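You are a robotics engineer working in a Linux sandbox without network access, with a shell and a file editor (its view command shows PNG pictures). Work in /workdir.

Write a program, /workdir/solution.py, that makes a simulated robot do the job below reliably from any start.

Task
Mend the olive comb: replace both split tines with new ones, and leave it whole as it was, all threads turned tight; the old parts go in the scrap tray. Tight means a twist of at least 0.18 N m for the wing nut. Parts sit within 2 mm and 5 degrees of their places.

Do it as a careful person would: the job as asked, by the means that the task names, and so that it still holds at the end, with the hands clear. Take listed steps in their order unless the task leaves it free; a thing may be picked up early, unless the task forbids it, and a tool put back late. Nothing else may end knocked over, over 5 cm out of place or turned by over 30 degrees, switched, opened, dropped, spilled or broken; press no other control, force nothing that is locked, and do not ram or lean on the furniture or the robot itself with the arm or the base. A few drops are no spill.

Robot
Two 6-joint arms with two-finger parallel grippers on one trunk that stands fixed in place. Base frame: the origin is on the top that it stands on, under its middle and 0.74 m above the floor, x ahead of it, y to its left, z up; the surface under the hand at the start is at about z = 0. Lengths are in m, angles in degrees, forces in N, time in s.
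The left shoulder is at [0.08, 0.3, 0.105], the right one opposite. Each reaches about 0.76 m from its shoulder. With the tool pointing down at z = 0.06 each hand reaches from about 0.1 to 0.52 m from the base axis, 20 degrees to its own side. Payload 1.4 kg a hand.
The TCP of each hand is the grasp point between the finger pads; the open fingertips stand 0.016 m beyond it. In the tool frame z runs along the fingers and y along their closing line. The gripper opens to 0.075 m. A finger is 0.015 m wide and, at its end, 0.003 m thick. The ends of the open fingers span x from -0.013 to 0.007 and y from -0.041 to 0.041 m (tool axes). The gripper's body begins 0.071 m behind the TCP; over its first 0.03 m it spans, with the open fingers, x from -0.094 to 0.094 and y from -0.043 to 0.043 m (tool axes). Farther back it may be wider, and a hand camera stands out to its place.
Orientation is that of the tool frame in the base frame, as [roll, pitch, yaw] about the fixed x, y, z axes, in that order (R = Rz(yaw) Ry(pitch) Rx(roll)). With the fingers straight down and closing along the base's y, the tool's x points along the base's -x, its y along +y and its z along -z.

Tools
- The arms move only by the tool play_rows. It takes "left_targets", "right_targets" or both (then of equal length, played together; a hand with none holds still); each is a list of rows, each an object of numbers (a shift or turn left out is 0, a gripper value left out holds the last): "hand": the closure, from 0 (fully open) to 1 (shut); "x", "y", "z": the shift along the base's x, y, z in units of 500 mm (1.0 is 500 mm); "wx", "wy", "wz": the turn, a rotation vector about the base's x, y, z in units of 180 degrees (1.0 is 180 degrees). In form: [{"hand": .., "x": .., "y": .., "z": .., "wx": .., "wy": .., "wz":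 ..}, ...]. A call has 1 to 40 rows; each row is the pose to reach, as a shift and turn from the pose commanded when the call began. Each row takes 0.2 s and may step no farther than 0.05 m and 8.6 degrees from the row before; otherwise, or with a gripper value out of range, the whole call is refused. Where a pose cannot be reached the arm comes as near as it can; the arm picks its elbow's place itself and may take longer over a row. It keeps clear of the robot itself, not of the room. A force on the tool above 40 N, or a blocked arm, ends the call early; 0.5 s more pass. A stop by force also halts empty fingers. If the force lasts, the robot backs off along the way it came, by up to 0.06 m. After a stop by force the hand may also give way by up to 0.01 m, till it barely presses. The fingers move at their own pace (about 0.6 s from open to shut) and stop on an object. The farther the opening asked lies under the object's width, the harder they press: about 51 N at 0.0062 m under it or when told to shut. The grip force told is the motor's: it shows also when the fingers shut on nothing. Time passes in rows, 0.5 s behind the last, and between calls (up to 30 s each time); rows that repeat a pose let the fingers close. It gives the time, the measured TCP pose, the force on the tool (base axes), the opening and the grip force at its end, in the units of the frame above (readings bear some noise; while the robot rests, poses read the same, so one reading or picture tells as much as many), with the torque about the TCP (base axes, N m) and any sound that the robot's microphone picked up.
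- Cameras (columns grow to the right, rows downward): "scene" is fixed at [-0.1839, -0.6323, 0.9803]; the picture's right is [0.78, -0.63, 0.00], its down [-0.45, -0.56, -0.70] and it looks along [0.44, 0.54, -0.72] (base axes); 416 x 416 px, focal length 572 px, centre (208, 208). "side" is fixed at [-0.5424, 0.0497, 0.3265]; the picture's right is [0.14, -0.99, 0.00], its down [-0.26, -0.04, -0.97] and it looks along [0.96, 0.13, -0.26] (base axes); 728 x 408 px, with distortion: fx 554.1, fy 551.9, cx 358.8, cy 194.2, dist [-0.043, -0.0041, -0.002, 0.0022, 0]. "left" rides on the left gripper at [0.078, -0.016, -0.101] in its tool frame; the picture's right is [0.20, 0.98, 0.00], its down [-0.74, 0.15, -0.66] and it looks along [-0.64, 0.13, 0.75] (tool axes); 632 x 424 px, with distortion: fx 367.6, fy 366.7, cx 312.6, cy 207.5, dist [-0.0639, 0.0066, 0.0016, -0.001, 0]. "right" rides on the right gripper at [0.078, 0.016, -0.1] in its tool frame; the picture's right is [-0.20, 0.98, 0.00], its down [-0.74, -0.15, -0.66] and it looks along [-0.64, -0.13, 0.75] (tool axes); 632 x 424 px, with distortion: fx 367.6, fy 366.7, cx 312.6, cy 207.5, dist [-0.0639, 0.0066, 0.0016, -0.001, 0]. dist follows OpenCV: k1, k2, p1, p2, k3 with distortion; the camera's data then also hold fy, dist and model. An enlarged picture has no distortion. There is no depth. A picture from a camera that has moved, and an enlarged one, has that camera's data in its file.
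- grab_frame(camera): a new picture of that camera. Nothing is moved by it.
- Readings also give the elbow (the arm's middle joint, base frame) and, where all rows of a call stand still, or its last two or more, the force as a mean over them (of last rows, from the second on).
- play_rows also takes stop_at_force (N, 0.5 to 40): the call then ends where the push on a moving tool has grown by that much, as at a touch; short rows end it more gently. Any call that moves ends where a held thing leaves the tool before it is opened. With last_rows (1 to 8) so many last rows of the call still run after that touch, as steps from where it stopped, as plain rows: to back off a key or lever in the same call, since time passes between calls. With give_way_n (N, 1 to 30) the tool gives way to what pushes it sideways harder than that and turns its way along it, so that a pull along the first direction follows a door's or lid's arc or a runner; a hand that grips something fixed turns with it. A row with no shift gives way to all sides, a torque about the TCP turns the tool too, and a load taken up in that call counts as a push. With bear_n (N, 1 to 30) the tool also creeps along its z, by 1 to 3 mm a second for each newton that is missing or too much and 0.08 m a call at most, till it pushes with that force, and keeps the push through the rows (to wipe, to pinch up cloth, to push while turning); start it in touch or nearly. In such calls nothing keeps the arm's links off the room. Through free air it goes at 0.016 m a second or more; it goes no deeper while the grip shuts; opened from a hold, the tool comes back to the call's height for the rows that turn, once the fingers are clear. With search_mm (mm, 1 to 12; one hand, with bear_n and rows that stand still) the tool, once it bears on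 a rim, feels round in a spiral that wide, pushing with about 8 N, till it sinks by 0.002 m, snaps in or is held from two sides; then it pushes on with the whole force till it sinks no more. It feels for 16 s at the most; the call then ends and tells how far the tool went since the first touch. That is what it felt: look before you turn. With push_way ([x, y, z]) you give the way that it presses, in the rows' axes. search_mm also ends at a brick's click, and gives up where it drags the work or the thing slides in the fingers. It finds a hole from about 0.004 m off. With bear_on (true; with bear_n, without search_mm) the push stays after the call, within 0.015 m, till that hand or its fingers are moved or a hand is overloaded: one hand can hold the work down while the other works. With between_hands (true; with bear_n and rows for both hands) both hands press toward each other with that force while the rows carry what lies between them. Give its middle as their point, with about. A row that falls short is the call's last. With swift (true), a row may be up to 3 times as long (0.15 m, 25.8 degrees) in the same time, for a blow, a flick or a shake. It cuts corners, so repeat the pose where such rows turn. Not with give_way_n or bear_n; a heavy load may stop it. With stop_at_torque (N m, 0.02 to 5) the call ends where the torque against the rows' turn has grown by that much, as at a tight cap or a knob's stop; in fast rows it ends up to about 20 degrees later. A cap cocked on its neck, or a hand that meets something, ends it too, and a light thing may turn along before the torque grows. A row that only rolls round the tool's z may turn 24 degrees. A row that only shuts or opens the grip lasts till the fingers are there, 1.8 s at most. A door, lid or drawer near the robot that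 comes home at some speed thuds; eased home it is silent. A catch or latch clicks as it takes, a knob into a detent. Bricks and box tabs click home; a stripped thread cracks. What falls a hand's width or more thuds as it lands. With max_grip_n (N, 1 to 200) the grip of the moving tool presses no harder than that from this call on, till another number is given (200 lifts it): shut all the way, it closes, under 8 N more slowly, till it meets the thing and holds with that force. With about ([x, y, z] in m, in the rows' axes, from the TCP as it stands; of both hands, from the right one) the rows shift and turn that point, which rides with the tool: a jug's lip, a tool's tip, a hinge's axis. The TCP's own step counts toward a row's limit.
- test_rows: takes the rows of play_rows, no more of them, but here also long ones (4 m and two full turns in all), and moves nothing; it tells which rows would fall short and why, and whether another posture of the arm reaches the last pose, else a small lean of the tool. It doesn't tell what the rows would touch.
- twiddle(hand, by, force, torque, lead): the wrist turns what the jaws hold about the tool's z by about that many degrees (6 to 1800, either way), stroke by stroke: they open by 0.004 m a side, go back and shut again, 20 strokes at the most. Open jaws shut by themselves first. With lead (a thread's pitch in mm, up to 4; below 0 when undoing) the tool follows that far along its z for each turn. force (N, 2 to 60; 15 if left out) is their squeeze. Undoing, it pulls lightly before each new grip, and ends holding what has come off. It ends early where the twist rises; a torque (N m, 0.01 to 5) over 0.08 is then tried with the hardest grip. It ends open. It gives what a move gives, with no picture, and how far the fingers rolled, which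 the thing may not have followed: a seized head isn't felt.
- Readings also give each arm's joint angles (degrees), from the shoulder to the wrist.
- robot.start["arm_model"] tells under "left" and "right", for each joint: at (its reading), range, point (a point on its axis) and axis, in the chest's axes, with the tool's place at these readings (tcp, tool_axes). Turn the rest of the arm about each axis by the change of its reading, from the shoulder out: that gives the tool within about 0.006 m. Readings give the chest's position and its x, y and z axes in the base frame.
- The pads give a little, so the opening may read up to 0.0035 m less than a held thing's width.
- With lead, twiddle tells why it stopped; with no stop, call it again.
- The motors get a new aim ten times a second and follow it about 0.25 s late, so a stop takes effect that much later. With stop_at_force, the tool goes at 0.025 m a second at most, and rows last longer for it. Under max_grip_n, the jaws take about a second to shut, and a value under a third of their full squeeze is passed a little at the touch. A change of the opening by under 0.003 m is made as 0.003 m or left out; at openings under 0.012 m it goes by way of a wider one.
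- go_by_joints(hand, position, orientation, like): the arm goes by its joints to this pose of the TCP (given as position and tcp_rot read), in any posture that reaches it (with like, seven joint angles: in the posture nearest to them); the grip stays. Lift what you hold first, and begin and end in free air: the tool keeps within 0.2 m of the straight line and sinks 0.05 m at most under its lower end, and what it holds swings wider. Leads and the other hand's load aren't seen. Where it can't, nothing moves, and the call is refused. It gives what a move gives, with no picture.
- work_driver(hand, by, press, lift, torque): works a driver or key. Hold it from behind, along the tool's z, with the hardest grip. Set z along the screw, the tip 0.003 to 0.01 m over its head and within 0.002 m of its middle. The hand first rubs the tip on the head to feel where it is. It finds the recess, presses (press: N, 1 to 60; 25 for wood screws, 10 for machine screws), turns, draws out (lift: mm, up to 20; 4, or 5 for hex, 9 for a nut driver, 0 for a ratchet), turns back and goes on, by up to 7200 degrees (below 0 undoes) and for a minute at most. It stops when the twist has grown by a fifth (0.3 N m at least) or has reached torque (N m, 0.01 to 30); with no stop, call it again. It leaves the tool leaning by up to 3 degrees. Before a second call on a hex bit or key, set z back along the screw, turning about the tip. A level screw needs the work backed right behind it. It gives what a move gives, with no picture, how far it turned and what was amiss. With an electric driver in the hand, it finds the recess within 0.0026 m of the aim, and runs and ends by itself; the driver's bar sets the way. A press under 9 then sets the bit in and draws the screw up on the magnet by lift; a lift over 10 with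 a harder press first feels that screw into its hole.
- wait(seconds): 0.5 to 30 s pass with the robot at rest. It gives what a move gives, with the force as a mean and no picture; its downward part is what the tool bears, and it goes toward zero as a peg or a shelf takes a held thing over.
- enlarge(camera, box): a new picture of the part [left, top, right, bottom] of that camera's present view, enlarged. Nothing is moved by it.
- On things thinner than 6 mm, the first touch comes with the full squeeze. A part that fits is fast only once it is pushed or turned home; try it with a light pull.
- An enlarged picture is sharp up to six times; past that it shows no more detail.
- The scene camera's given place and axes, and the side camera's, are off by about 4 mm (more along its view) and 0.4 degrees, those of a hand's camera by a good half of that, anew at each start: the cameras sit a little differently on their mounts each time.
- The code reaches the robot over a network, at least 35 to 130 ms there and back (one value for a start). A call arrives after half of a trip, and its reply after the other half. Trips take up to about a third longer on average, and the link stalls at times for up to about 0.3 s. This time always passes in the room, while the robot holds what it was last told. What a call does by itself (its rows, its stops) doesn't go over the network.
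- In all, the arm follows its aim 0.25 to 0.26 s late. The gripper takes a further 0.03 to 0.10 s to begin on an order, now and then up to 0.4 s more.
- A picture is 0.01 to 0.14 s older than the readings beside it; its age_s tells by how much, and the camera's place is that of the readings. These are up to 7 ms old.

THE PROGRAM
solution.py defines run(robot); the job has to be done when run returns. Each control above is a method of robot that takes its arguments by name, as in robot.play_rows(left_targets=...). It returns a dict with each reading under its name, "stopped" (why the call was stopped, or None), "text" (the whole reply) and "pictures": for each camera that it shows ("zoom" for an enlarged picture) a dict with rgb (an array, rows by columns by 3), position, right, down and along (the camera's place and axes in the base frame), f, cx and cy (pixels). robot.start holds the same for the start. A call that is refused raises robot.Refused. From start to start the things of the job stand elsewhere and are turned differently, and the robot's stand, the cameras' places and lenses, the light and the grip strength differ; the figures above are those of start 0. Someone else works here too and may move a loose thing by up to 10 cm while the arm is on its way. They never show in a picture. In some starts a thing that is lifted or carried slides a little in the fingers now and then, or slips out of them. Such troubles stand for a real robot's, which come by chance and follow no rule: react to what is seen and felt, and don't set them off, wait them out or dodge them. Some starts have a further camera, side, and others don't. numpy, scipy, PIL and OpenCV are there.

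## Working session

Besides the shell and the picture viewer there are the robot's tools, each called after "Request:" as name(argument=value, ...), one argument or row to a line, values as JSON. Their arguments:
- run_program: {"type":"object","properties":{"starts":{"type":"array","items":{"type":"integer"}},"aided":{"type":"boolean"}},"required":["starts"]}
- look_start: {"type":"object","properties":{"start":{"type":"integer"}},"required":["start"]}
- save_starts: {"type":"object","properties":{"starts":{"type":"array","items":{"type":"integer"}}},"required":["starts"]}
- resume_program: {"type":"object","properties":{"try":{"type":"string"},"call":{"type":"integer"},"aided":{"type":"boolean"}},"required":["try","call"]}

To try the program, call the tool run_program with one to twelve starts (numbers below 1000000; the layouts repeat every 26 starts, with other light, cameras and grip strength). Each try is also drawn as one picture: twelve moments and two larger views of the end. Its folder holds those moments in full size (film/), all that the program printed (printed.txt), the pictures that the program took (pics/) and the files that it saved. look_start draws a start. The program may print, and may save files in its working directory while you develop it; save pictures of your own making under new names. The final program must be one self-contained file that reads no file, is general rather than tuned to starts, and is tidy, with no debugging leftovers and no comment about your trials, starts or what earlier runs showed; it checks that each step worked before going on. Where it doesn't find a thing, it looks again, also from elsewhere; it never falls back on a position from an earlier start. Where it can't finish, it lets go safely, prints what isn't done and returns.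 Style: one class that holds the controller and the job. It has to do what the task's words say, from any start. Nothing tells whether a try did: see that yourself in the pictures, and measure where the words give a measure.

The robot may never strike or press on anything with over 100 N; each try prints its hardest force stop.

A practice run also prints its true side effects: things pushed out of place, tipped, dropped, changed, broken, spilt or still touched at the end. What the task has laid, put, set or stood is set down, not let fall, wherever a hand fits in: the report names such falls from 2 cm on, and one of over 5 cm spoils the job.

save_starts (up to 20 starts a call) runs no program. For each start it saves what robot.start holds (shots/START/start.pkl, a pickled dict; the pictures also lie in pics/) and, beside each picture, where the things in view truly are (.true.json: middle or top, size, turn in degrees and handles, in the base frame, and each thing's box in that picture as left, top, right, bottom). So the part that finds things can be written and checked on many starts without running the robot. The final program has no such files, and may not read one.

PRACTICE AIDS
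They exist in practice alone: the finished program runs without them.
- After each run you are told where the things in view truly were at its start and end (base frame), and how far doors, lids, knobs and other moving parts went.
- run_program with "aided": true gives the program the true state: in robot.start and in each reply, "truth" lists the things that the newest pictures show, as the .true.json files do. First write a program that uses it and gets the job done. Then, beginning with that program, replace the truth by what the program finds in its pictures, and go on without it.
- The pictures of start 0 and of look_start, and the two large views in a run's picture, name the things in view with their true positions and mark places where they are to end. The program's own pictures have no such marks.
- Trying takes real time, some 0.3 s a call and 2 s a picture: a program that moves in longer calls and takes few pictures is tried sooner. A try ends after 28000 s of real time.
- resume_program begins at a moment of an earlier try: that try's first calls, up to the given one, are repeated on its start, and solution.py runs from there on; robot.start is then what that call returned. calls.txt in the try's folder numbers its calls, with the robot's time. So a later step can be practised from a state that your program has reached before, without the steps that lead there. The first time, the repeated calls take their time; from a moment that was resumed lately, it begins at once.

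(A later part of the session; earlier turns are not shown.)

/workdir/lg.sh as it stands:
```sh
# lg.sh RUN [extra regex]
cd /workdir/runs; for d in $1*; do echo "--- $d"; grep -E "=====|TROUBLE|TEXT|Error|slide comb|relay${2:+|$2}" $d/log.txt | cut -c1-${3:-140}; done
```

Request:
run_program(
  starts=[71,80,91,93,95,96,98,100],
  aided=true,
)

```text
start 71: the program ran to its end; ended at 791 s after 597 calls; force stops 0; side effects: none; picture: runs/034_start71/film.png
truly, at the start (base frame, m): olive comb middle [0.24, -0.016, 0.026], turned -55.0 degrees; tine middle [0.172, 0.08, 0.058], turned -55.0 degrees; tine middle [0.275, 0.265, 0.054], turned -90.0 degrees; tine middle [0.199, 0.041, 0.058], turned -55.0 degrees; tine middle [0.213, 0.021, 0.058], turned -55.0 degrees; tine middle [0.275, 0.215, 0.054], turned -90.0 degrees; tine middle [0.241, -0.018, 0.058], turned -55.0 degrees; keeper bar middle [0.206, 0.031, 0.036], turned -55.0 degrees; wing nut middle [0.146, 0.117, 0.053], turned -55.0 degrees; wing nut middle [0.267, -0.055, 0.053], turned -55.0 degrees; split tine middle [0.186, 0.061, 0.058], turned -55.0 degrees; split tine middle [0.227, 0.002, 0.058], turned -55.0 degrees; scrap tray top [0.289, -0.36, 0.004], turned -74.0 degrees; scrap tray middle [0.289, -0.36, 0.014], turned -74.0 degrees; leaflet middle [0.527, 0.023, 0.133], turned -79.0 degrees
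truly, at the end (base frame, m): olive comb middle [0.238, -0.027, 0.026], turned -52.0 degrees; tine middle [0.165, 0.065, 0.058], turned -55.0 degrees; tine middle [0.18, 0.046, 0.058], turned 133.0 degrees; tine middle [0.195, 0.028, 0.058], turned -50.0 degrees; tine middle [0.21, 0.009, 0.058], turned -50.0 degrees; tine middle [0.225, -0.01, 0.058], turned -141.0 degrees; tine middle [0.24, -0.029, 0.058], turned -50.0 degrees; keeper bar middle [0.311, -0.231, 0.006], turned -178.0 degrees; wing nut middle [0.125, -0.039, 0.011], turned -72.0 degrees; wing nut middle [0.269, 0.11, 0.011], turned -54.0 degrees; split tine middle [0.245, -0.371, 0.01], turned 158.0 degrees; split tine middle [0.296, -0.344, 0.01], turned 140.0 degrees; scrap tray top [0.289, -0.36, 0.004], turned -74.0 degrees; scrap tray middle [0.289, -0.36, 0.014], turned -74.0 degrees
Trouble: the right arm fell short: stopped in row 7 (right hand): the arm was blocked (arm near the robot's body); the commanded pose is now the measured one
Trouble: the right arm fell short: stopped in row 4 (right hand): the arm was blocked (arm near the robot's body); the commanded pose is now the measured one
Trouble: the right arm fell short: None
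Trouble: the bar is held up on its way down
Trouble: the bar is held up on its way down
Trouble: the bar is held up on its way down
Trouble: the bar is held up on its way down
Trouble: the bar is held up on its way down
Trouble: the bar is held up on its way down
Trouble: the bar is held up on its way down
Trouble: the bar is held up on its way down
Trouble: the bar is held up on its way down
Not done: fit the bar, and all that follows.

start 80: the program ran to its end; ended at 1068 s after 799 calls; force stops 0; side effects: none; picture: runs/034_start80/film.png
truly, at the start (base frame, m): olive comb middle [0.416, -0.003, 0.026], turned -94.0 degrees; tine middle [0.425, 0.115, 0.058], turned -94.0 degrees; tine middle [0.275, 0.165, 0.054], turned -90.0 degrees; tine middle [0.421, 0.067, 0.058], turned -94.0 degrees; tine middle [0.419, 0.043, 0.058], turned -94.0 degrees; tine middle [0.275, 0.115, 0.054], turned -90.0 degrees; tine middle [0.416, -0.005, 0.058], turned -94.0 degrees; keeper bar middle [0.42, 0.055, 0.036], turned -94.0 degrees; wing nut middle [0.428, 0.159, 0.053], turned -94.0 degrees; wing nut middle [0.412, -0.05, 0.053], turned -94.0 degrees; split tine middle [0.423, 0.091, 0.058], turned -94.0 degrees; split tine middle [0.417, 0.019, 0.058], turned -94.0 degrees; scrap tray top [0.193, -0.506, 0.004], turned -97.0 degrees; leaflet middle [0.598, -0.147, 0.133], turned -96.0 degrees; scrap tray middle [0.193, -0.506, 0.014], turned -97.0 degrees
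truly, at the end (base frame, m): olive comb middle [0.416, -0.004, 0.026], turned -96.0 degrees; tine middle [0.429, 0.113, 0.058], turned -94.0 degrees; tine middle [0.426, 0.089, 0.058], turned -48.0 degrees; tine middle [0.424, 0.066, 0.058], turned -94.0 degrees; tine middle [0.421, 0.042, 0.058], turned -96.0 degrees; tine middle [0.418, 0.018, 0.058], turned -91.0 degrees; tine middle [0.416, -0.006, 0.058], turned -93.0 degrees; keeper bar middle [0.422, 0.054, 0.036], turned 84.0 degrees; wing nut middle [0.434, 0.158, 0.053], turned -162.0 degrees; wing nut middle [0.411, -0.051, 0.053], turned -42.0 degrees; split tine middle [0.19, -0.522, 0.01], turned 90.0 degrees; split tine middle [0.205, -0.502, 0.01], turned -75.0 degrees; scrap tray top [0.193, -0.506, 0.004], turned -97.0 degrees; scrap tray middle [0.193, -0.506, 0.014], turned -97.0 degrees; leaflet middle [0.598, -0.147, 0.133], turned -96.0 degrees
The comb is mended.

start 91: the program ran to its end; ended at 784 s after 541 calls; force stops 0; side effects: none; picture: runs/034_start91/film.png
truly, at the start (base frame, m): olive comb middle [0.336, 0.232, 0.026], turned -112.0 degrees; tine middle [0.38, 0.342, 0.058], turned -112.0 degrees; tine middle [0.594, 0.417, 0.054], turned -135.0 degrees; tine middle [0.362, 0.297, 0.058], turned -112.0 degrees; tine middle [0.353, 0.275, 0.058], turned -112.0 degrees; tine middle [0.559, 0.382, 0.054], turned -135.0 degrees; tine middle [0.335, 0.231, 0.058], turned -112.0 degrees; keeper bar middle [0.358, 0.286, 0.036], turned -112.0 degrees; wing nut middle [0.397, 0.384, 0.053], turned -112.0 degrees; wing nut middle [0.319, 0.189, 0.053], turned -112.0 degrees; split tine middle [0.371, 0.32, 0.058], turned -112.0 degrees; split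 tine middle [0.344, 0.253, 0.058], turned -112.0 degrees; scrap tray top [0.134, 0.053, 0.004], turned -138.0 degrees; leaflet middle [0.515, -0.032, 0.133], turned -122.0 degrees; scrap tray middle [0.134, 0.053, 0.014], turned -138.0 degrees
truly, at the end (base frame, m): olive comb middle [0.331, 0.233, 0.026], turned -111.0 degrees; tine middle [0.374, 0.343, 0.058], turned -105.0 degrees; tine middle [0.339, 0.253, 0.058], turned -161.0 degrees; tine middle [0.357, 0.298, 0.058], turned -107.0 degrees; tine middle [0.348, 0.276, 0.058], turned -106.0 degrees; tine middle [0.365, 0.321, 0.058], turned 175.0 degrees; tine middle [0.331, 0.231, 0.058], turned -111.0 degrees; keeper bar middle [0.353, 0.287, 0.036], turned 69.0 degrees; wing nut middle [0.39, 0.385, 0.053], turned -179.0 degrees; wing nut middle [0.314, 0.189, 0.053], turned -94.0 degrees; split tine middle [0.132, 0.047, 0.01], turned -68.0 degrees; split tine middle [0.137, 0.069, 0.01], turned 89.0 degrees; scrap tray top [0.134, 0.053, 0.004], turned -138.0 degrees; leaflet middle [0.515, -0.032, 0.133], turned -122.0 degrees
The comb is mended.

start 93: the program ran to its end; ended at 824 s after 566 calls; force stops 0; side effects: none; picture: runs/034_start93/film.png
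truly, at the start (base frame, m): olive comb middle [0.32, -0.154, 0.026], turned -19.0 degrees; tine middle [0.208, -0.116, 0.058], turned -19.0 degrees; tine middle [0.235, -0.025, 0.054], turned 0.0 degrees; tine middle [0.254, -0.131, 0.058], turned -19.0 degrees; tine middle [0.276, -0.139, 0.058], turned -19.0 degrees; tine middle [0.285, -0.025, 0.054], turned 0.0 degrees; tine middle [0.322, -0.155, 0.058], turned -19.0 degrees; keeper bar middle [0.265, -0.135, 0.036], turned -19.0 degrees; wing nut middle [0.166, -0.101, 0.053], turned -19.0 degrees; wing nut middle [0.364, -0.169, 0.053], turned -19.0 degrees; split tine middle [0.231, -0.124, 0.058], turned -19.0 degrees; split tine middle [0.299, -0.147, 0.058], turned -19.0 degrees; scrap tray top [0.562, 0.035, 0.004], turned 105.0 degrees; leaflet middle [0.641, 0.298, 0.133], turned 3.0 degrees; scrap tray middle [0.562, 0.035, 0.014], turned 105.0 degrees
truly, at the end (base frame, m): olive comb middle [0.317, -0.148, 0.026], turned -26.0 degrees; tine middle [0.211, -0.095, 0.058], turned -133.0 degrees; tine middle [0.233, -0.106, 0.058], turned -11.0 degrees; tine middle [0.254, -0.117, 0.058], turned -27.0 degrees; tine middle [0.276, -0.128, 0.058], turned -34.0 degrees; tine middle [0.297, -0.138, 0.058], turned 30.0 degrees; tine middle [0.319, -0.149, 0.058], turned -33.0 degrees; keeper bar middle [0.264, -0.122, 0.036], turned -26.0 degrees; wing nut middle [0.171, -0.076, 0.053], turned -111.0 degrees; wing nut middle [0.359, -0.168, 0.053], turned -116.0 degrees; split tine middle [0.538, 0.026, 0.01], turned 175.0 degrees; split tine middle [0.586, 0.017, 0.01], turned 126.0 degrees; scrap tray top [0.562, 0.035, 0.004], turned 105.0 degrees; leaflet middle [0.641, 0.298, 0.133], turned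 3.0 degrees; scrap tray middle [0.562, 0.035, 0.014], turned 105.0 degrees
Trouble: the left hand cannot get into place
The comb is mended.

start 95: the program ran to its end; ended at 800 s after 572 calls; force stops 0; side effects: none; picture: runs/034_start95/film.png
truly, at the start (base frame, m): olive comb middle [0.306, 0.222, 0.026], turned -172.0 degrees; tine middle [0.423, 0.238, 0.058], turned -172.0 degrees; tine middle [0.559, 0.382, 0.054], turned -135.0 degrees; tine middle [0.375, 0.232, 0.058], turned -172.0 degrees; tine middle [0.351, 0.228, 0.058], turned -172.0 degrees; tine middle [0.523, 0.346, 0.054], turned -135.0 degrees; tine middle [0.304, 0.221, 0.058], turned -172.0 degrees; keeper bar middle [0.363, 0.23, 0.036], turned -172.0 degrees; wing nut middle [0.467, 0.245, 0.053], turned -172.0 degrees; wing nut middle [0.259, 0.215, 0.053], turned -172.0 degrees; split tine middle [0.399, 0.235, 0.058], turned -172.0 degrees; split tine middle [0.328, 0.225, 0.058], turned -172.0 degrees; scrap tray top [0.204, -0.19, 0.004], turned -152.0 degrees; scrap tray middle [0.204, -0.19, 0.014], turned -152.0 degrees; leaflet middle [0.595, 0.072, 0.133], turned -139.0 degrees
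truly, at the end (base frame, m): olive comb middle [0.31, 0.229, 0.026], turned -175.0 degrees; tine middle [0.428, 0.241, 0.058], turned -176.0 degrees; tine middle [0.333, 0.231, 0.058], turned 108.0 degrees; tine middle [0.38, 0.236, 0.058], turned -174.0 degrees; tine middle [0.356, 0.234, 0.058], turned -172.0 degrees; tine middle [0.404, 0.238, 0.058], turned 139.0 degrees; tine middle [0.309, 0.229, 0.058], turned -174.0 degrees; keeper bar middle [0.368, 0.234, 0.036], turned -174.0 degrees; wing nut middle [0.473, 0.244, 0.053], turned -92.0 degrees; wing nut middle [0.264, 0.225, 0.053], turned 171.0 degrees; split tine middle [0.211, -0.189, 0.01], turned 120.0 degrees; split tine middle [0.187, -0.159, 0.01], turned 120.0 degrees; scrap tray top [0.204, -0.19, 0.004], turned -152.0 degrees; scrap tray middle [0.204, -0.19, 0.014], turned -152.0 degrees; leaflet middle [0.595, 0.072, 0.133], turned -139.0 degrees
The comb is mended.

start 96: the program ran to its end; ended at 912 s after 595 calls; force stops 0; side effects: none; picture: runs/034_start96/film.png
truly, at the start (base frame, m): olive comb middle [0.28, 0.275, 0.026], turned -61.0 degrees; tine middle [0.223, 0.378, 0.058], turned -61.0 degrees; tine middle [0.594, 0.417, 0.054], turned -135.0 degrees; tine middle [0.246, 0.336, 0.058], turned -61.0 degrees; tine middle [0.258, 0.315, 0.058], turned -61.0 degrees; tine middle [0.559, 0.382, 0.054], turned -135.0 degrees; tine middle [0.281, 0.273, 0.058], turned -61.0 degrees; keeper bar middle [0.252, 0.326, 0.036], turned -61.0 degrees; wing nut middle [0.201, 0.418, 0.053], turned -61.0 degrees; wing nut middle [0.302, 0.234, 0.053], turned -61.0 degrees; split tine middle [0.235, 0.357, 0.058], turned -61.0 degrees; split tine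 middle [0.269, 0.294, 0.058], turned -61.0 degrees; scrap tray top [0.157, -0.08, 0.004], turned -109.0 degrees; scrap tray middle [0.157, -0.08, 0.014], turned -109.0 degrees; leaflet middle [0.497, -0.068, 0.133], turned -136.0 degrees
truly, at the end (base frame, m): olive comb middle [0.281, 0.286, 0.026], turned -62.0 degrees; tine middle [0.226, 0.391, 0.058], turned -65.0 degrees; tine middle [0.237, 0.37, 0.058], turned -123.0 degrees; tine middle [0.248, 0.348, 0.058], turned -62.0 degrees; tine middle [0.259, 0.327, 0.058], turned -63.0 degrees; tine middle [0.27, 0.305, 0.058], turned -125.0 degrees; tine middle [0.282, 0.284, 0.058], turned -62.0 degrees; keeper bar middle [0.254, 0.337, 0.036], turned 118.0 degrees; wing nut middle [0.205, 0.43, 0.053], turned -151.0 degrees; wing nut middle [0.303, 0.244, 0.053], turned 119.0 degrees; split tine middle [0.17, -0.094, 0.01], turned -65.0 degrees; split tine middle [0.143, -0.082, 0.01], turned 128.0 degrees; scrap tray top [0.157, -0.08, 0.004], turned -109.0 degrees; scrap tray middle [0.157, -0.08, 0.014], turned -109.0 degrees; leaflet middle [0.497, -0.068, 0.133], turned -136.0 degrees
Trouble: the left arm fell short: None
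Trouble: the bar is held up on its way down
The comb is mended.

start 98: the program ran to its end; ended at 861 s after 592 calls; force stops 0; side effects: none; picture: runs/034_start98/film.png
truly, at the start (base frame, m): olive comb middle [0.296, -0.004, 0.026], turned -89.0 degrees; tine middle [0.294, 0.114, 0.058], turned -89.0 degrees; tine middle [0.275, 0.265, 0.054], turned -90.0 degrees; tine middle [0.295, 0.066, 0.058], turned -89.0 degrees; tine middle [0.295, 0.042, 0.058], turned -89.0 degrees; tine middle [0.275, 0.215, 0.054], turned -90.0 degrees; tine middle [0.296, -0.006, 0.058], turned -89.0 degrees; keeper bar middle [0.295, 0.054, 0.036], turned -89.0 degrees; wing nut middle [0.293, 0.159, 0.053], turned -89.0 degrees; wing nut middle [0.297, -0.051, 0.053], turned -89.0 degrees; split tine middle [0.294, 0.09, 0.058], turned -89.0 degrees; split tine middle [0.296, 0.018, 0.058], turned -89.0 degrees; scrap tray top [0.225, -0.416, 0.004], turned -115.0 degrees; scrap tray middle [0.225, -0.416, 0.014], turned -115.0 degrees; leaflet middle [0.542, -0.064, 0.133], turned -95.0 degrees
truly, at the end (base frame, m): olive comb middle [0.289, 0.0, 0.026], turned -88.0 degrees; tine middle [0.285, 0.117, 0.058], turned -95.0 degrees; tine middle [0.286, 0.093, 0.058], turned -74.0 degrees; tine middle [0.286, 0.069, 0.058], turned -93.0 degrees; tine middle [0.287, 0.045, 0.058], turned -92.0 degrees; tine middle [0.288, 0.021, 0.058], turned -74.0 degrees; tine middle [0.289, -0.002, 0.058], turned -99.0 degrees; keeper bar middle [0.287, 0.058, 0.036], turned -88.0 degrees; wing nut middle [0.284, 0.162, 0.053], turned -156.0 degrees; wing nut middle [0.29, -0.047, 0.053], turned -73.0 degrees; split tine middle [0.203, -0.409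, 0.01], turned 84.0 degrees; split tine middle [0.232, -0.437, 0.01], turned 109.0 degrees; scrap tray top [0.225, -0.416, 0.004], turned -115.0 degrees; scrap tray middle [0.225, -0.416, 0.014], turned -115.0 degrees; leaflet middle [0.542, -0.064, 0.133], turned -95.0 degrees
The comb is mended.

start 100: the program ran to its end; ended at 861 s after 648 calls; force stops 0; side effects: none; picture: runs/034_start100/film.png
truly, at the start (base frame, m): olive comb middle [0.265, 0.159, 0.026], turned -178.0 degrees; tine middle [0.383, 0.162, 0.058], turned -178.0 degrees; tine middle [0.594, 0.417, 0.054], turned -135.0 degrees; tine middle [0.335, 0.161, 0.058], turned -178.0 degrees; tine middle [0.311, 0.16, 0.058], turned -178.0 degrees; tine middle [0.559, 0.382, 0.054], turned -135.0 degrees; tine middle [0.263, 0.159, 0.058], turned -178.0 degrees; keeper bar middle [0.323, 0.161, 0.036], turned -178.0 degrees; wing nut middle [0.428, 0.163, 0.053], turned -178.0 degrees; wing nut middle [0.218, 0.158, 0.053], turned -178.0 degrees; split tine middle [0.359, 0.161, 0.058], turned -178.0 degrees; split tine middle [0.287, 0.16, 0.058], turned -178.0 degrees; scrap tray top [0.178, -0.125, 0.004], turned -136.0 degrees; scrap tray middle [0.178, -0.125, 0.014], turned -136.0 degrees; leaflet middle [0.593, 0.039, 0.133], turned -142.0 degrees
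truly, at the end (base frame, m): olive comb middle [0.281, 0.16, 0.026], turned -180.0 degrees; tine middle [0.399, 0.161, 0.058], turned 177.0 degrees; tine middle [0.375, 0.161, 0.058], turned 122.0 degrees; tine middle [0.351, 0.16, 0.058], turned -179.0 degrees; tine middle [0.327, 0.16, 0.058], turned -180.0 degrees; tine middle [0.303, 0.16, 0.058], turned 120.0 degrees; tine middle [0.279, 0.16, 0.058], turned -180.0 degrees; keeper bar middle [0.339, 0.16, 0.036], turned -180.0 degrees; wing nut middle [0.444, 0.161, 0.053], turned -71.0 degrees; wing nut middle [0.234, 0.16, 0.053], turned -168.0 degrees; split tine middle [0.178, -0.109, 0.01], turned 110.0 degrees; split tine middle [0.167, -0.142, 0.01], turned -107.0 degrees; scrap tray top [0.178, -0.125, 0.004], turned -136.0 degrees; scrap tray middle [0.178, -0.125, 0.014], turned -136.0 degrees
The comb is mended.
```

```bash
cd /workdir; bash lg.sh 034_start71 "hover|put|pick|offsets 5" 170 | tail -60; python3 ce.py '034*'
```

```text
90 85 ===== set the comb within reach cpu 30
90 85 ===== take off the first nut cpu 31
191 245 put first nut lean 0 cost 0.7
199 255 ===== take off the second nut cpu 36
214 275 offsets 5 [ 0.    0.05 -0.09 -1.57  0.26  6.3  -0.96] cost 8.6 2.3
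297 419 put second nut lean 0 cost 0.7
305 429 ===== take off the bar cpu 46
306 432 pick bar right cost 10.5 rank 0
318 447 put bar lean 0 cost 3.9
326 456 ===== scrap split tine 5 cpu 47
326 456 pick tine 5 right cost 5.2 rank 0
336 471 put tine 5 lean 77 cost 1.4
347 483 ===== scrap split tine 2 cpu 51
347 483 pick tine 2 right cost 6.2 rank 0
357 498 put tine 2 lean 80 cost 1.8
367 511 ===== fit the first spare cpu 55
367 511 pick first spare right cost 6.2 rank 5
377 523 put first spare lean 0 cost 0.0
384 530 hover [ 0.  -2.6 -0.3]
386 532 hover [1.4 0.9 1.3]
388 534 hover [-0.3 -1.3 -1.7]
391 536 hover [-1.8 -0.2  1. ]
393 539 hover [ 0.9  0.7 -0.3]
395 541 hover [0.2 0.4 1.5]
402 548 ===== fit the second spare cpu 57
403 552 pick second spare left cost 5.8 rank 1
414 564 put second spare lean 0 cost 0.0
422 572 hover [-0.  -2.1 -0.4]
424 574 hover [ 0.  -1.2  0.2]
426 576 hover [ 0.3  1.1 -0. ]
429 579 hover [-0.6  1.2 -0.4]
431 581 hover [-0.1 -2.   0.2]
433 583 hover [-1.3 -0.4 -0.9]
436 586 hover [ 0.3 -0.2  0.2]
443 592 ===== fit the bar cpu 60
444 596 pick bar right cost 6.8 rank 0
455 609 put bar lean 0 cost 0.0
464 620 TROUBLE RuntimeError: the bar is held up on its way down ['insist', 'fit', 'slip_on', 'hover']
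466 622 put bar lean 0 cost 0.0
475 633 TROUBLE RuntimeError: the bar is held up on its way down ['insist', 'fit', 'slip_on', 'hover']
477 634 put bar lean 0 cost 0.0
486 649 TROUBLE RuntimeError: the bar is held up on its way down ['insist', 'fit', 'slip_on', 'hover']
488 651 put bar lean 0 cost 4.1
495 660 pick bar right cost 6.5 rank 0
505 670 put bar lean 0 cost 0.0
515 687 TROUBLE RuntimeError: the bar is held up on its way down ['insist', 'fit', 'slip_on', 'hover']
517 689 put bar lean 0 cost 0.0
526 700 TROUBLE RuntimeError: the bar is held up on its way down ['insist', 'fit', 'slip_on', 'hover']
528 702 put bar lean 0 cost 0.0
537 714 TROUBLE RuntimeError: the bar is held up on its way down ['insist', 'fit', 'slip_on', 'hover']
539 716 put bar lean 0 cost 4.4
546 725 pick bar right cost 6.4 rank 0
557 735 put bar lean 0 cost 0.0
566 752 TROUBLE RuntimeError: the bar is held up on its way down ['insist', 'fit', 'slip_on', 'hover']
568 754 put bar lean 0 cost 0.0
577 764 TROUBLE RuntimeError: the bar is held up on its way down ['insist', 'fit', 'slip_on', 'hover']
579 766 put bar lean 0 cost 0.0
588 779 TROUBLE RuntimeError: the bar is held up on its way down ['insist', 'fit', 'slip_on', 'hover']
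588 779 put bar lean 0 cost 4.0
597 791 ===== end
34_start100 left 105 median [ 1.2 -1.9 -0. ] 5% [-1.  -3.6 -1.3] 95% [2.3 1.1 1. ]
034_start71 left 24 median [-1.1 -2.5  2.1] 5% [-2.3 -2.7  0.3] 95% [ 0.5 -1.5  3. ]
034_start71 right 45 median [ 0.  -3.   0.4] 5% [-1.8 -5.4 -1.3] 95% [11.9  1.4  3.8]
034_start80 left 101 median [-0.1 -1.2 -1. ] 5% [-3.7 -2.8 -4.5] 95% [ 1.6  0.4 -0.1]
034_start80 right 45 median [-3.6  0.6 -1.8] 5% [-5.3 -2.9 -3.5] 95% [-2.1  3.3 -1. ]
034_start91 left 94 median [-0.1  0.7 -0.7] 5% [-1.3 -0.9 -3.8] 95% [1.9 2.  0.6]
034_start93 left 33 median [ 0.3 -0.1  2.3] 5% [-1.7 -0.9  1.5] 95% [1.7 1.3 3.1]
034_start93 right 63 median [-1.3 -0.5  0.8] 5% [-3.4 -1.7 -3.1] 95% [-0.4  1.   2. ]
034_start95 left 88 median [ 0.3 -0.2  0.5] 5% [-3.3 -2.1 -1.8] 95% [1.3 1.3 1.3]
034_start96 left 107 median [-0.7 -1.9 -1.3] 5% [-4.2 -3.6 -4. ] 95% [2.4 0.3 0.2]
034_start98 left 91 median [ 1.8 -1.2 -0.6] 5% [-0.4 -2.3 -2.5] 95% [ 3.3 -0.1  1.7]
034_start98 right 2 median [ 3.3  3.7 -1.4] 5% [ 2.7  2.8 -1.8] 95% [ 3.8  4.7 -0.9]
```

```bash
cd /workdir && for d in runs/034*; do echo $d; grep -E " tighten .* z " $d/log.txt | awk '{n=NF; s=""; for(i=1;i<=8;i++) s=s" "$i; s=s" ..."; for(i=(n-6>9?n-6:9);i<=n;i++) s=s" "$i; print s}'; done
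```

```text
runs/034_start100
 543 769 tighten second nut z 42.7 False ... 120:0.07 128:0.04 136:0.05 144:0.03 152:0.07 160:0.09 168:0.05
 564 787 tighten second nut z 42.1 True ... 40:0.18 48:0.23 52:0.23 56:0.25 60:0.34 64:0.38 68:0.41
 584 808 tighten first nut z 42.1 False ... 40:0.09 48:0.09 56:0.08 64:0.07 72:0.11 80:0.09 84:0.12
 645 854 tighten first nut z 42.0 True ... 152:0.26,1 156:0.36,1 160:0.32,1 164:0.36,1 168:0.32,1 172:0.40,1 176:0.42,1
runs/034_start71
runs/034_start80
 679 960 tighten second nut z 42.4 False ... 120:0.07 128:0.01 136:0.02 144:0.03 152:0.02 160:-0.01 168:0.01
 709 987 tighten second nut z 41.8 False ... 144:0.03 152:0.03 160:0.05 168:0.04 176:0.07 184:0.05 188:0.04
 726 1001 tighten second nut z 41.1 True ... 8:0.12 16:0.31 20:0.41 24:0.31 28:0.34 32:0.45
 742 1020 tighten first nut z 42.1 False ... 8:0.06 16:0.11 24:0.12 32:0.07 40:0.16 44:0.16
 786 1050 tighten first nut z 41.9 True ... 68:0.34 72:0.36 76:0.35 80:0.36,1 84:0.35,1 88:0.36,1 92:0.44,1
runs/034_start91
 463 716 tighten second nut z 42.8 False ... 120:0.04 128:0.10 136:0.09 144:0.11 152:0.07 160:0.07 168:0.06
 495 744 tighten second nut z 42.2 True ... 144:0.07 152:0.11 160:0.09 168:0.16 176:0.29 180:0.39 184:0.42
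 538 778 tighten first nut z 41.8 True ... 96:0.26,1 100:0.32,1 104:0.32,1 108:0.34,1 112:0.37,1 116:0.35,1 120:0.43,1
runs/034_start93
 529 785 tighten second nut z 42.8 False ... 144:0.30 148:0.26 152:0.26 156:0.25 160:0.31,1 164:0.28,1 168:0.30,1
 551 803 tighten second nut z 42.3 True ... 28:0.25,2 32:0.31,2 36:0.28,2 40:0.29,2 44:0.34,2 48:0.27,2 52:0.34,5
 563 816 tighten first nut z 42.1 True ... 8:0.09 16:0.57
runs/034_start95
 524 753 tighten second nut z 42.6 False ... 120:-0.02 128:0.04 136:0.05 144:0.04 152:0.04 160:0.06 164:0.08
 552 777 tighten second nut z 42.1 True ... 88:0.16 92:0.17 100:0.30 104:0.25,1 108:0.28,1 112:0.31 116:0.46
 569 793 tighten first nut z 41.9 True ... 8:0.20 12:0.29 16:0.30 20:0.38 24:0.32,4
runs/034_start96
 507 827 tighten second nut z 42.7 False ... 120:0.09 128:0.11 136:0.11 144:0.13 152:0.05 160:0.09 168:0.12
 540 857 tighten second nut z 42.1 True ... 144:0.11 152:0.10 160:0.17 168:0.31 172:0.22 176:0.38 180:0.42
 582 891 tighten first nut z 41.9 True ... 84:0.35,1 88:0.31,1 92:0.31,1 96:0.32,1 100:0.33,1 104:0.35,1 108:0.40,1
runs/034_start98
 539 811 tighten second nut z 42.7 False ... 120:0.07 128:0.07 136:0.05 144:0.02 152:0.02 160:0.04 164:0.03
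 572 839 tighten second nut z 42.1 True ... 104:0.22 108:0.22 112:0.26 116:0.31 120:0.26 124:0.39 128:0.39
 589 856 tighten first nut z 42.1 True ... 8:0.00 16:0.23 20:0.22 24:0.38 28:0.37
```

```bash
cd /workdir && sed -n '1,200p' runs/034_start71/log.txt | grep -E "TROUBLE|TEXT|offsets|back off|fingers" | cut -c1-260; grep -E "^(45[5-9]|46[0-6]) " runs/034_start71/log.txt | cut -c1-160; grep -E " tighten second nut z 42.8" runs/034_start93/log.txt | cut -c1-500; ls runs/034_start71/k | grep -E "^04(5|6)..jpg"; cat mont.py
```

```text
9 0 back off 3 9.60007615627842
15 12 fingers q 0.55 [-0.94  2.06  0.71 -0.01  0.03  0.04]
16 12 offsets 1 [ 0.   -0.07  0.05  1.14  0.49  0.75 -0.28] cost 0.3 0.5
18 16 fingers q 0.60 [-0.55  1.89  0.34 -0.1  -0.09  0.16]
19 16 offsets 2 [ 0.    0.58  1.7   1.87 -0.25 -3.02  0.2 ] cost 22.7 4.6
21 23 fingers q 0.61 [-0.56  1.95  0.31 -0.1  -0.09  0.13]
22 23 offsets 3 [ 0.    0.47  1.17  3.81  0.71 -4.43 -3.15] cost 30.7 4.3
24 26 fingers q 0.61 [-0.55  2.    0.31 -0.07 -0.09  0.13]
25 26 offsets 4 [-0.    0.66  0.41  4.44  0.81 -4.2  -3.35] cost 64.2 7.3
25 26 offsets 3 [-0.    0.8  -0.82  5.13  1.15 -4.57 -2.38] cost 40.0 6.6
27 30 offsets 4 [ 0.    0.51 -1.11  5.94  0.85 -4.53 -2.71] cost 50.6 9.3
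27 30 offsets 3 [ 0.    0.31 -0.57  6.17  0.87 -3.98 -1.81] cost 46.7 8.5
27 30 offsets 2 [ 0.   -0.08 -0.77  7.37 -0.47 -3.02 -3.75] cost 36.2 9.0
27 30 offsets 1 [-0.    0.06  0.32  6.95  0.1  -1.97 -0.38] cost 3.3 2.8
28 33 TEXT stopped in row 7 (right hand): the arm was blocked (arm near the robot's body); the commanded pose is now the measured one time_s: 32.7 | left_position: [0.2217, 0.4377, 0.1748] | left_tcp_rot: [179.9, 15.1, -140.0] | left_ft_force: [0.2, 0.4, 0.6] 
28 33 TROUBLE RuntimeError: the right arm fell short: stopped in row 7 (right hand): the arm was blocked (arm near the robot's body); the commanded pose is now the measured one ['insist', 'survey', 'take_up', 'calibrate', 'travel', 'play', 'command', 'send']
39 40 fingers q 0.68 [-0.88  2.16  0.38 -0.    0.02  0.03]
40 40 offsets 1 [-0.    0.04  0.28  5.68  1.07 -4.02 -0.35] cost 3.4 2.3
42 44 fingers q 0.65 [-0.91  2.12  0.42 -0.04  0.03  0.03]
43 44 offsets 2 [-0.    0.5  -0.57  4.46  0.25 -6.05 -6.27] cost 19.1 4.2
45 47 fingers q 0.65 [-0.42  2.07  0.46 -0.05 -0.15  0.13]
46 47 offsets 3 [-0.    0.48 -0.27  4.68  0.7  -5.29 -5.01] cost 29.9 4.1
47 50 TEXT stopped in row 4 (right hand): the arm was blocked (arm near the robot's body); the commanded pose is now the measured one time_s: 49.9 | left_position: [0.2217, 0.4377, 0.1748] | left_tcp_rot: [179.9, 15.1, -140.0] | left_ft_force: [1.3, -0.6, 0.2]
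47 50 TROUBLE RuntimeError: the right arm fell short: stopped in row 4 (right hand): the arm was blocked (arm near the robot's body); the commanded pose is now the measured one ['insist', 'survey', 'take_up', 'calibrate', 'travel', 'play', 'command', 'send']
59 58 fingers q 0.61 [-0.84  2.13  0.49 -0.02 -0.01  0.08]
60 58 offsets 1 [ 0.    0.09  0.32  6.42  0.81 -3.23 -0.25] cost 3.5 2.6
61 62 TEXT None time_s: 62.2 | left_position: [0.2217, 0.4377, 0.1748] | left_tcp_rot: [179.9, 15.1, -140.0] | left_ft_force: [0.2, 1.0, 0.4] | left_ft_torque: [0.03, 0.01, 0.03] | left_gripper_width: 0.0752 | left_grasp_force: 
61 62 TROUBLE RuntimeError: the right arm fell short: None ['insist', 'survey', 'take_up', 'calibrate', 'travel', 'play', 'command', 'send']
76 71 fingers q 0.66 [-1.    2.19  0.4  -0.03  0.06  0.05]
77 71 offsets 1 [ 0.   -0.    0.34  7.87  0.43 -1.7  -0.58] cost 4.0 3.1
79 76 fingers q 0.63 [-0.81  2.1   0.47 -0.05 -0.    0.08]
80 76 offsets 2 [-0.   -0.64 -0.44  6.5  -0.12 -4.65 -3.48] cost 27.8 5.4
82 78 fingers q 0.62 [-0.41  1.95  0.51 -0.1  -0.16  0.14]
83 78 offsets 3 [-0.   -0.53 -0.76  6.34  0.2  -4.99 -2.83] cost 30.2 4.3
85 81 fingers q 0.62 [-0.43  2.    0.36 -0.1  -0.15  0.14]
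86 81 offsets 4 [ 0.   -0.28 -0.6   6.62  0.53 -4.25 -2.37] cost 33.7 4.4
88 83 offsets 5 [-0.   -0.24 -0.81  7.01  0.62 -3.97 -1.64] cost 42.3 5.7
455 609 closed on bar 33.6
455 609 put bar lean 0 cost 0.0
457 611 match right bar q 0.68 n 199 [-0.4 -0.  -0.3 -0.3  0.1 -0.1] False
458 611 match right comb q 0.84 n 25 [-0.  -1.6  0.  -0.   0.   1.5] False
460 614 match right comb q 0.77 n 455 [ 5.   5.7 -0.2 -0.2 -0.2  1.4] False
462 617 match right bar q 0.69 n 223 [-0.  -0.  -0.  -0.1  0.  -0. ] False
463 618 closed on bar 33.6
464 620 TROUBLE RuntimeError: the bar is held up on its way down ['insist', 'fit', 'slip_on', 'hover']
465 621 closed on bar 33.6
466 622 put bar lean 0 cost 0.0
529 785 tighten second nut z 42.8 False 8:0.08 16:0.14 24:0.10 32:0.18 40:0.18 48:0.16 56:0.17 64:0.21 68:0.16 72:0.24 76:0.22 80:0.17 84:0.18 92:0.22 96:0.25 100:0.22 104:0.24 108:0.23 112:0.27 116:0.17 120:0.18 128:0.26 132:0.24 136:0.22 140:0.24 144:0.30 148:0.26 152:0.26 156:0.25 160:0.31,1 164:0.28,1 168:0.30,1
0457.jpg
0458.jpg
0460.jpg
0462.jpg
0468.jpg
0469.jpg
import sys,cv2,numpy as np
def mont(files,out,cols=3,w=None,labels=None):
    ims=[cv2.imread(f) if isinstance(f,str) else f for f in files]
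    if w: ims=[cv2.resize(i,(w,int(i.shape[0]*w/i.shape[1])),interpolation=cv2.INTER_AREA if i.shape[1]>w else cv2.INTER_CUBIC) for i in ims]
    H=max(i.shape[0] for i in ims);W=max(i.shape[1] for i in ims)
    rows=(len(ims)+cols-1)//cols
    M=np.zeros((rows*H,cols*W,3),np.uint8)
    for k,i in enumerate(ims):
        i=i.copy()
        if labels: cv2.putText(i,str(labels[k]),(3,14),0,0.5,(0,255,255),1)
        M[k//cols*H:k//cols*H+i.shape[0],k%cols*W:k%cols*W+i.shape[1]]=i
    cv2.imwrite(out,M)
if __name__=='__main__':
    out,cols,w=sys.argv[1],int(sys.argv[2]),int(sys.argv[3])
    mont(sys.argv[4:],out,cols,w or None,[f[-28:] for f in sys.argv[4:]])
```

```bash
cd /workdir && grep -H "offsets 5" runs/034*/log.txt | sed 's/runs\///; s/\/log.txt//'; mkdir -p v; python3 mont.py v/a.png 3 520 runs/034_start71/k/04{57,58,60,62,68,69}.jpg
```

```text
034_start100:27 22 offsets 5 [ 0.   -0.24  0.78 -2.65  1.93  0.4   0.28] cost 13.6 2.3
034_start71:88 83 offsets 5 [-0.   -0.24 -0.81  7.01  0.62 -3.97 -1.64] cost 42.3 5.7
034_start71:214 275 offsets 5 [ 0.    0.05 -0.09 -1.57  0.26  6.3  -0.96] cost 8.6 2.3
034_start80:26 22 offsets 5 [ 0.    0.73 -0.1  -1.79  0.74  0.8  -0.17] cost 9.5 2.1
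034_start80:133 199 offsets 5 [-0.    0.4   0.41 -4.55  1.5  -0.59 -2.41] cost 12.5 1.8
034_start91:26 22 offsets 5 [-0.    0.06  0.17  2.23 -1.5   0.54  0.46] cost 6.7 1.5
034_start93:26 22 offsets 5 [ 0.    0.3   0.77 -1.65 -0.89  2.58 -1.15] cost 12.1 2.3
034_start93:120 184 offsets 5 [0.   0.31 0.08 2.78 1.22 4.62 0.3 ] cost 8.9 1.9
034_start95:23 20 offsets 5 [ 0.   -0.45  0.61 -2.42  0.46  1.37 -0.22] cost 12.4 1.9
034_start96:26 26 offsets 5 [-0.   -0.09  0.18  6.06  2.2  -1.41 -0.08] cost 30.7 5.0
034_start98:25 25 offsets 5 [-0.   -0.13  0.07 -1.22  1.31  0.1  -1.32] cost 15.9 3.1
034_start98:234 375 offsets 5 [-0.    0.3   0.57  3.24 -1.24 -3.59 -3.18] cost 24.4 5.7
```

View /workdir/v/a.png

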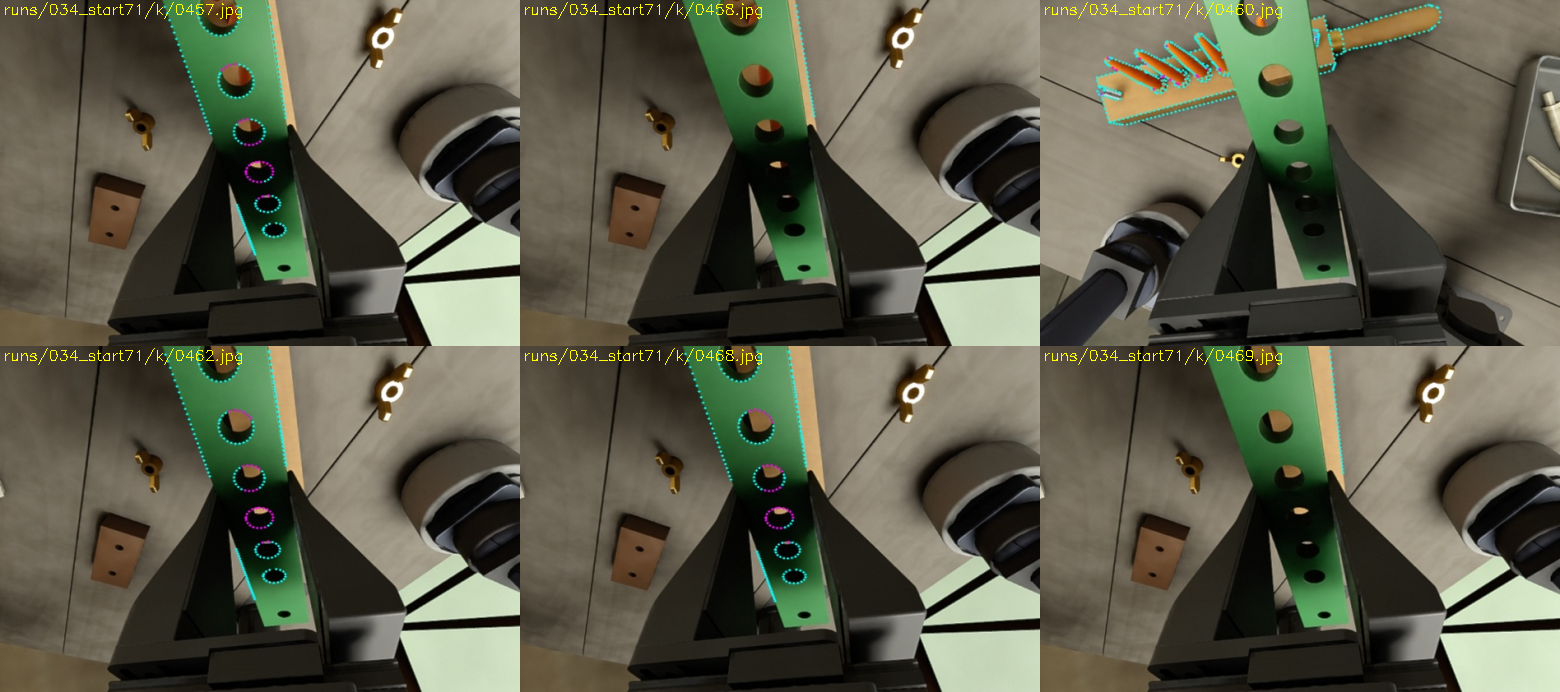

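```bash
cd /workdir && cat gv.py; cat gm.py
```

```text
from nu import *
import os,re
exec(open('ce.py').read().split('for d in sorted')[0])
OUT={}
for d in sorted(glob.glob('/workdir/runs/032*')+glob.glob('/workdir/runs/028*')):
    T=truths(d); log=open(d+'/log.txt').read(); run=d.split('/')[-1]
    good={int(m[1]):m[2] for m in re.finditer(r'^(\d+) \d+ match (left|right) comb q 0\.[6-9]',log,re.M)}
    ks=sorted(int(f[:4]) for f in os.listdir(d+'/k') if re.match(r'\d+\.pkl',f)); seenq=[]
    for a,b in zip(ks,ks[1:]):
        if a in good and T.get(a) is not None:
            h=good[a]; ka=pickle.load(open(f'{d}/k/{a:04d}.pkl','rb')); q=np.array(ka['state'][h+'_joint angles'])
            if any(np.abs(q-p).max()<8 for p in seenq): continue
            m,view=replay(run,a); P=pickle.load(open(f'{d}/k/{b:04d}.pkl','rb'))['things']['comb'].place
            f=m.match(view,'comb',P,spread(10,5))
            if f.quality>.6 and f.count>200:
                seenq.append(q); OUT.setdefault((run,h),[]).append(dict(n=a,read=m.reading(h),q=joints_for(h,m.reading(h)),seen=f.seen,cov=f.cov,true=T[a],mount=m.arms[h].mount,given=m.arms[h].given_mount,cal=m.arms[h].calibrated,offsets=m.arms[h].offsets))
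    print(run,[(k[1],len(v)) for k,v in OUT.items() if k[0]==run],flush=True)
pickle.dump(OUT,open('views.pkl','wb'))
from nu import *
D=pickle.load(open('views.pkl','rb'))
def tools(h,q,x,model):
    d=x[:6]; T=tool_pose(h,q+d); e=x[12:]
    if model=='joints': return T
    if model=='joints+base': return move(*e[:3])@T
    if model=='joints+turnbase':
        B=move(60,300*SIDES[h]); return B@from_vector(e[:6])@inv(B)@T
    if model=='joints+tool': return T@from_vector(e[:6])
    if model=='rotonly':
        T[:,:3,3]=tool_pose(h,q)[:,:3,3]+e[:3]; return T
    if model=='tool': return tool_pose(h,q)@from_vector(e[:6])
def solve(h,V,model):
    q,seen,true=(np.array([v[k] for v in V]) for k in('q','seen','true')); mount=V[-1]['mount']
    def errs(x):
        est=tools(h,q,x,model)@mount@from_vector(x[6:12])@seen
        at=np.array([move(np.clip(apply(inv(v['true']),v['read'][:3,3])[0],-105,105),0,50) for v in V])
        return difference(true@at,est@at)
    def f(x): return np.r_[(errs(x)/[1,1,1,.3,.3,.4]).ravel(),x[:6]/4,x[6:12]/[.7,.7,1.2,.25,.25,.25],x[12:]/[30,30,30,5,5,5]]
    s=least_squares(f,np.zeros(18),loss='soft_l1',f_scale=2); return s.x,errs(s.x)
if __name__=='__main__':
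  for (run,h),V in D.items():
    if len(V)<12: continue
    print(run,h,len(V))
    for model in sys.argv[1:]:
        x,e=solve(h,V,model); print('   %-16s'%model,'rms',np.sqrt((e**2).mean(0)).round(1),'d',x[:6].round(1),'e',x[12:].round(1))
```

```bash
cd /workdir && sed -i "s#glob.glob('/workdir/runs/032\*')+glob.glob('/workdir/runs/028\*')#glob.glob('/workdir/runs/034*')#; s/q=joints_for(h,m.reading(h))/q=inverse(BASES[h],m.reading(h)),lead=m.arms[h].lead,held=m.children(h)/; s/views.pkl/views34.pkl/" gv.py && timeout 560 python3 gv.py
```

```text
034_start100 [('left', 36)]
034_start71 [('right', 23), ('left', 9)]
034_start80 [('left', 25), ('right', 15)]
034_start91 [('left', 28)]
034_start93 [('left', 12), ('right', 22)]
034_start95 [('left', 28)]
034_start96 [('left', 33)]
034_start98 [('left', 26), ('right', 4)]
```

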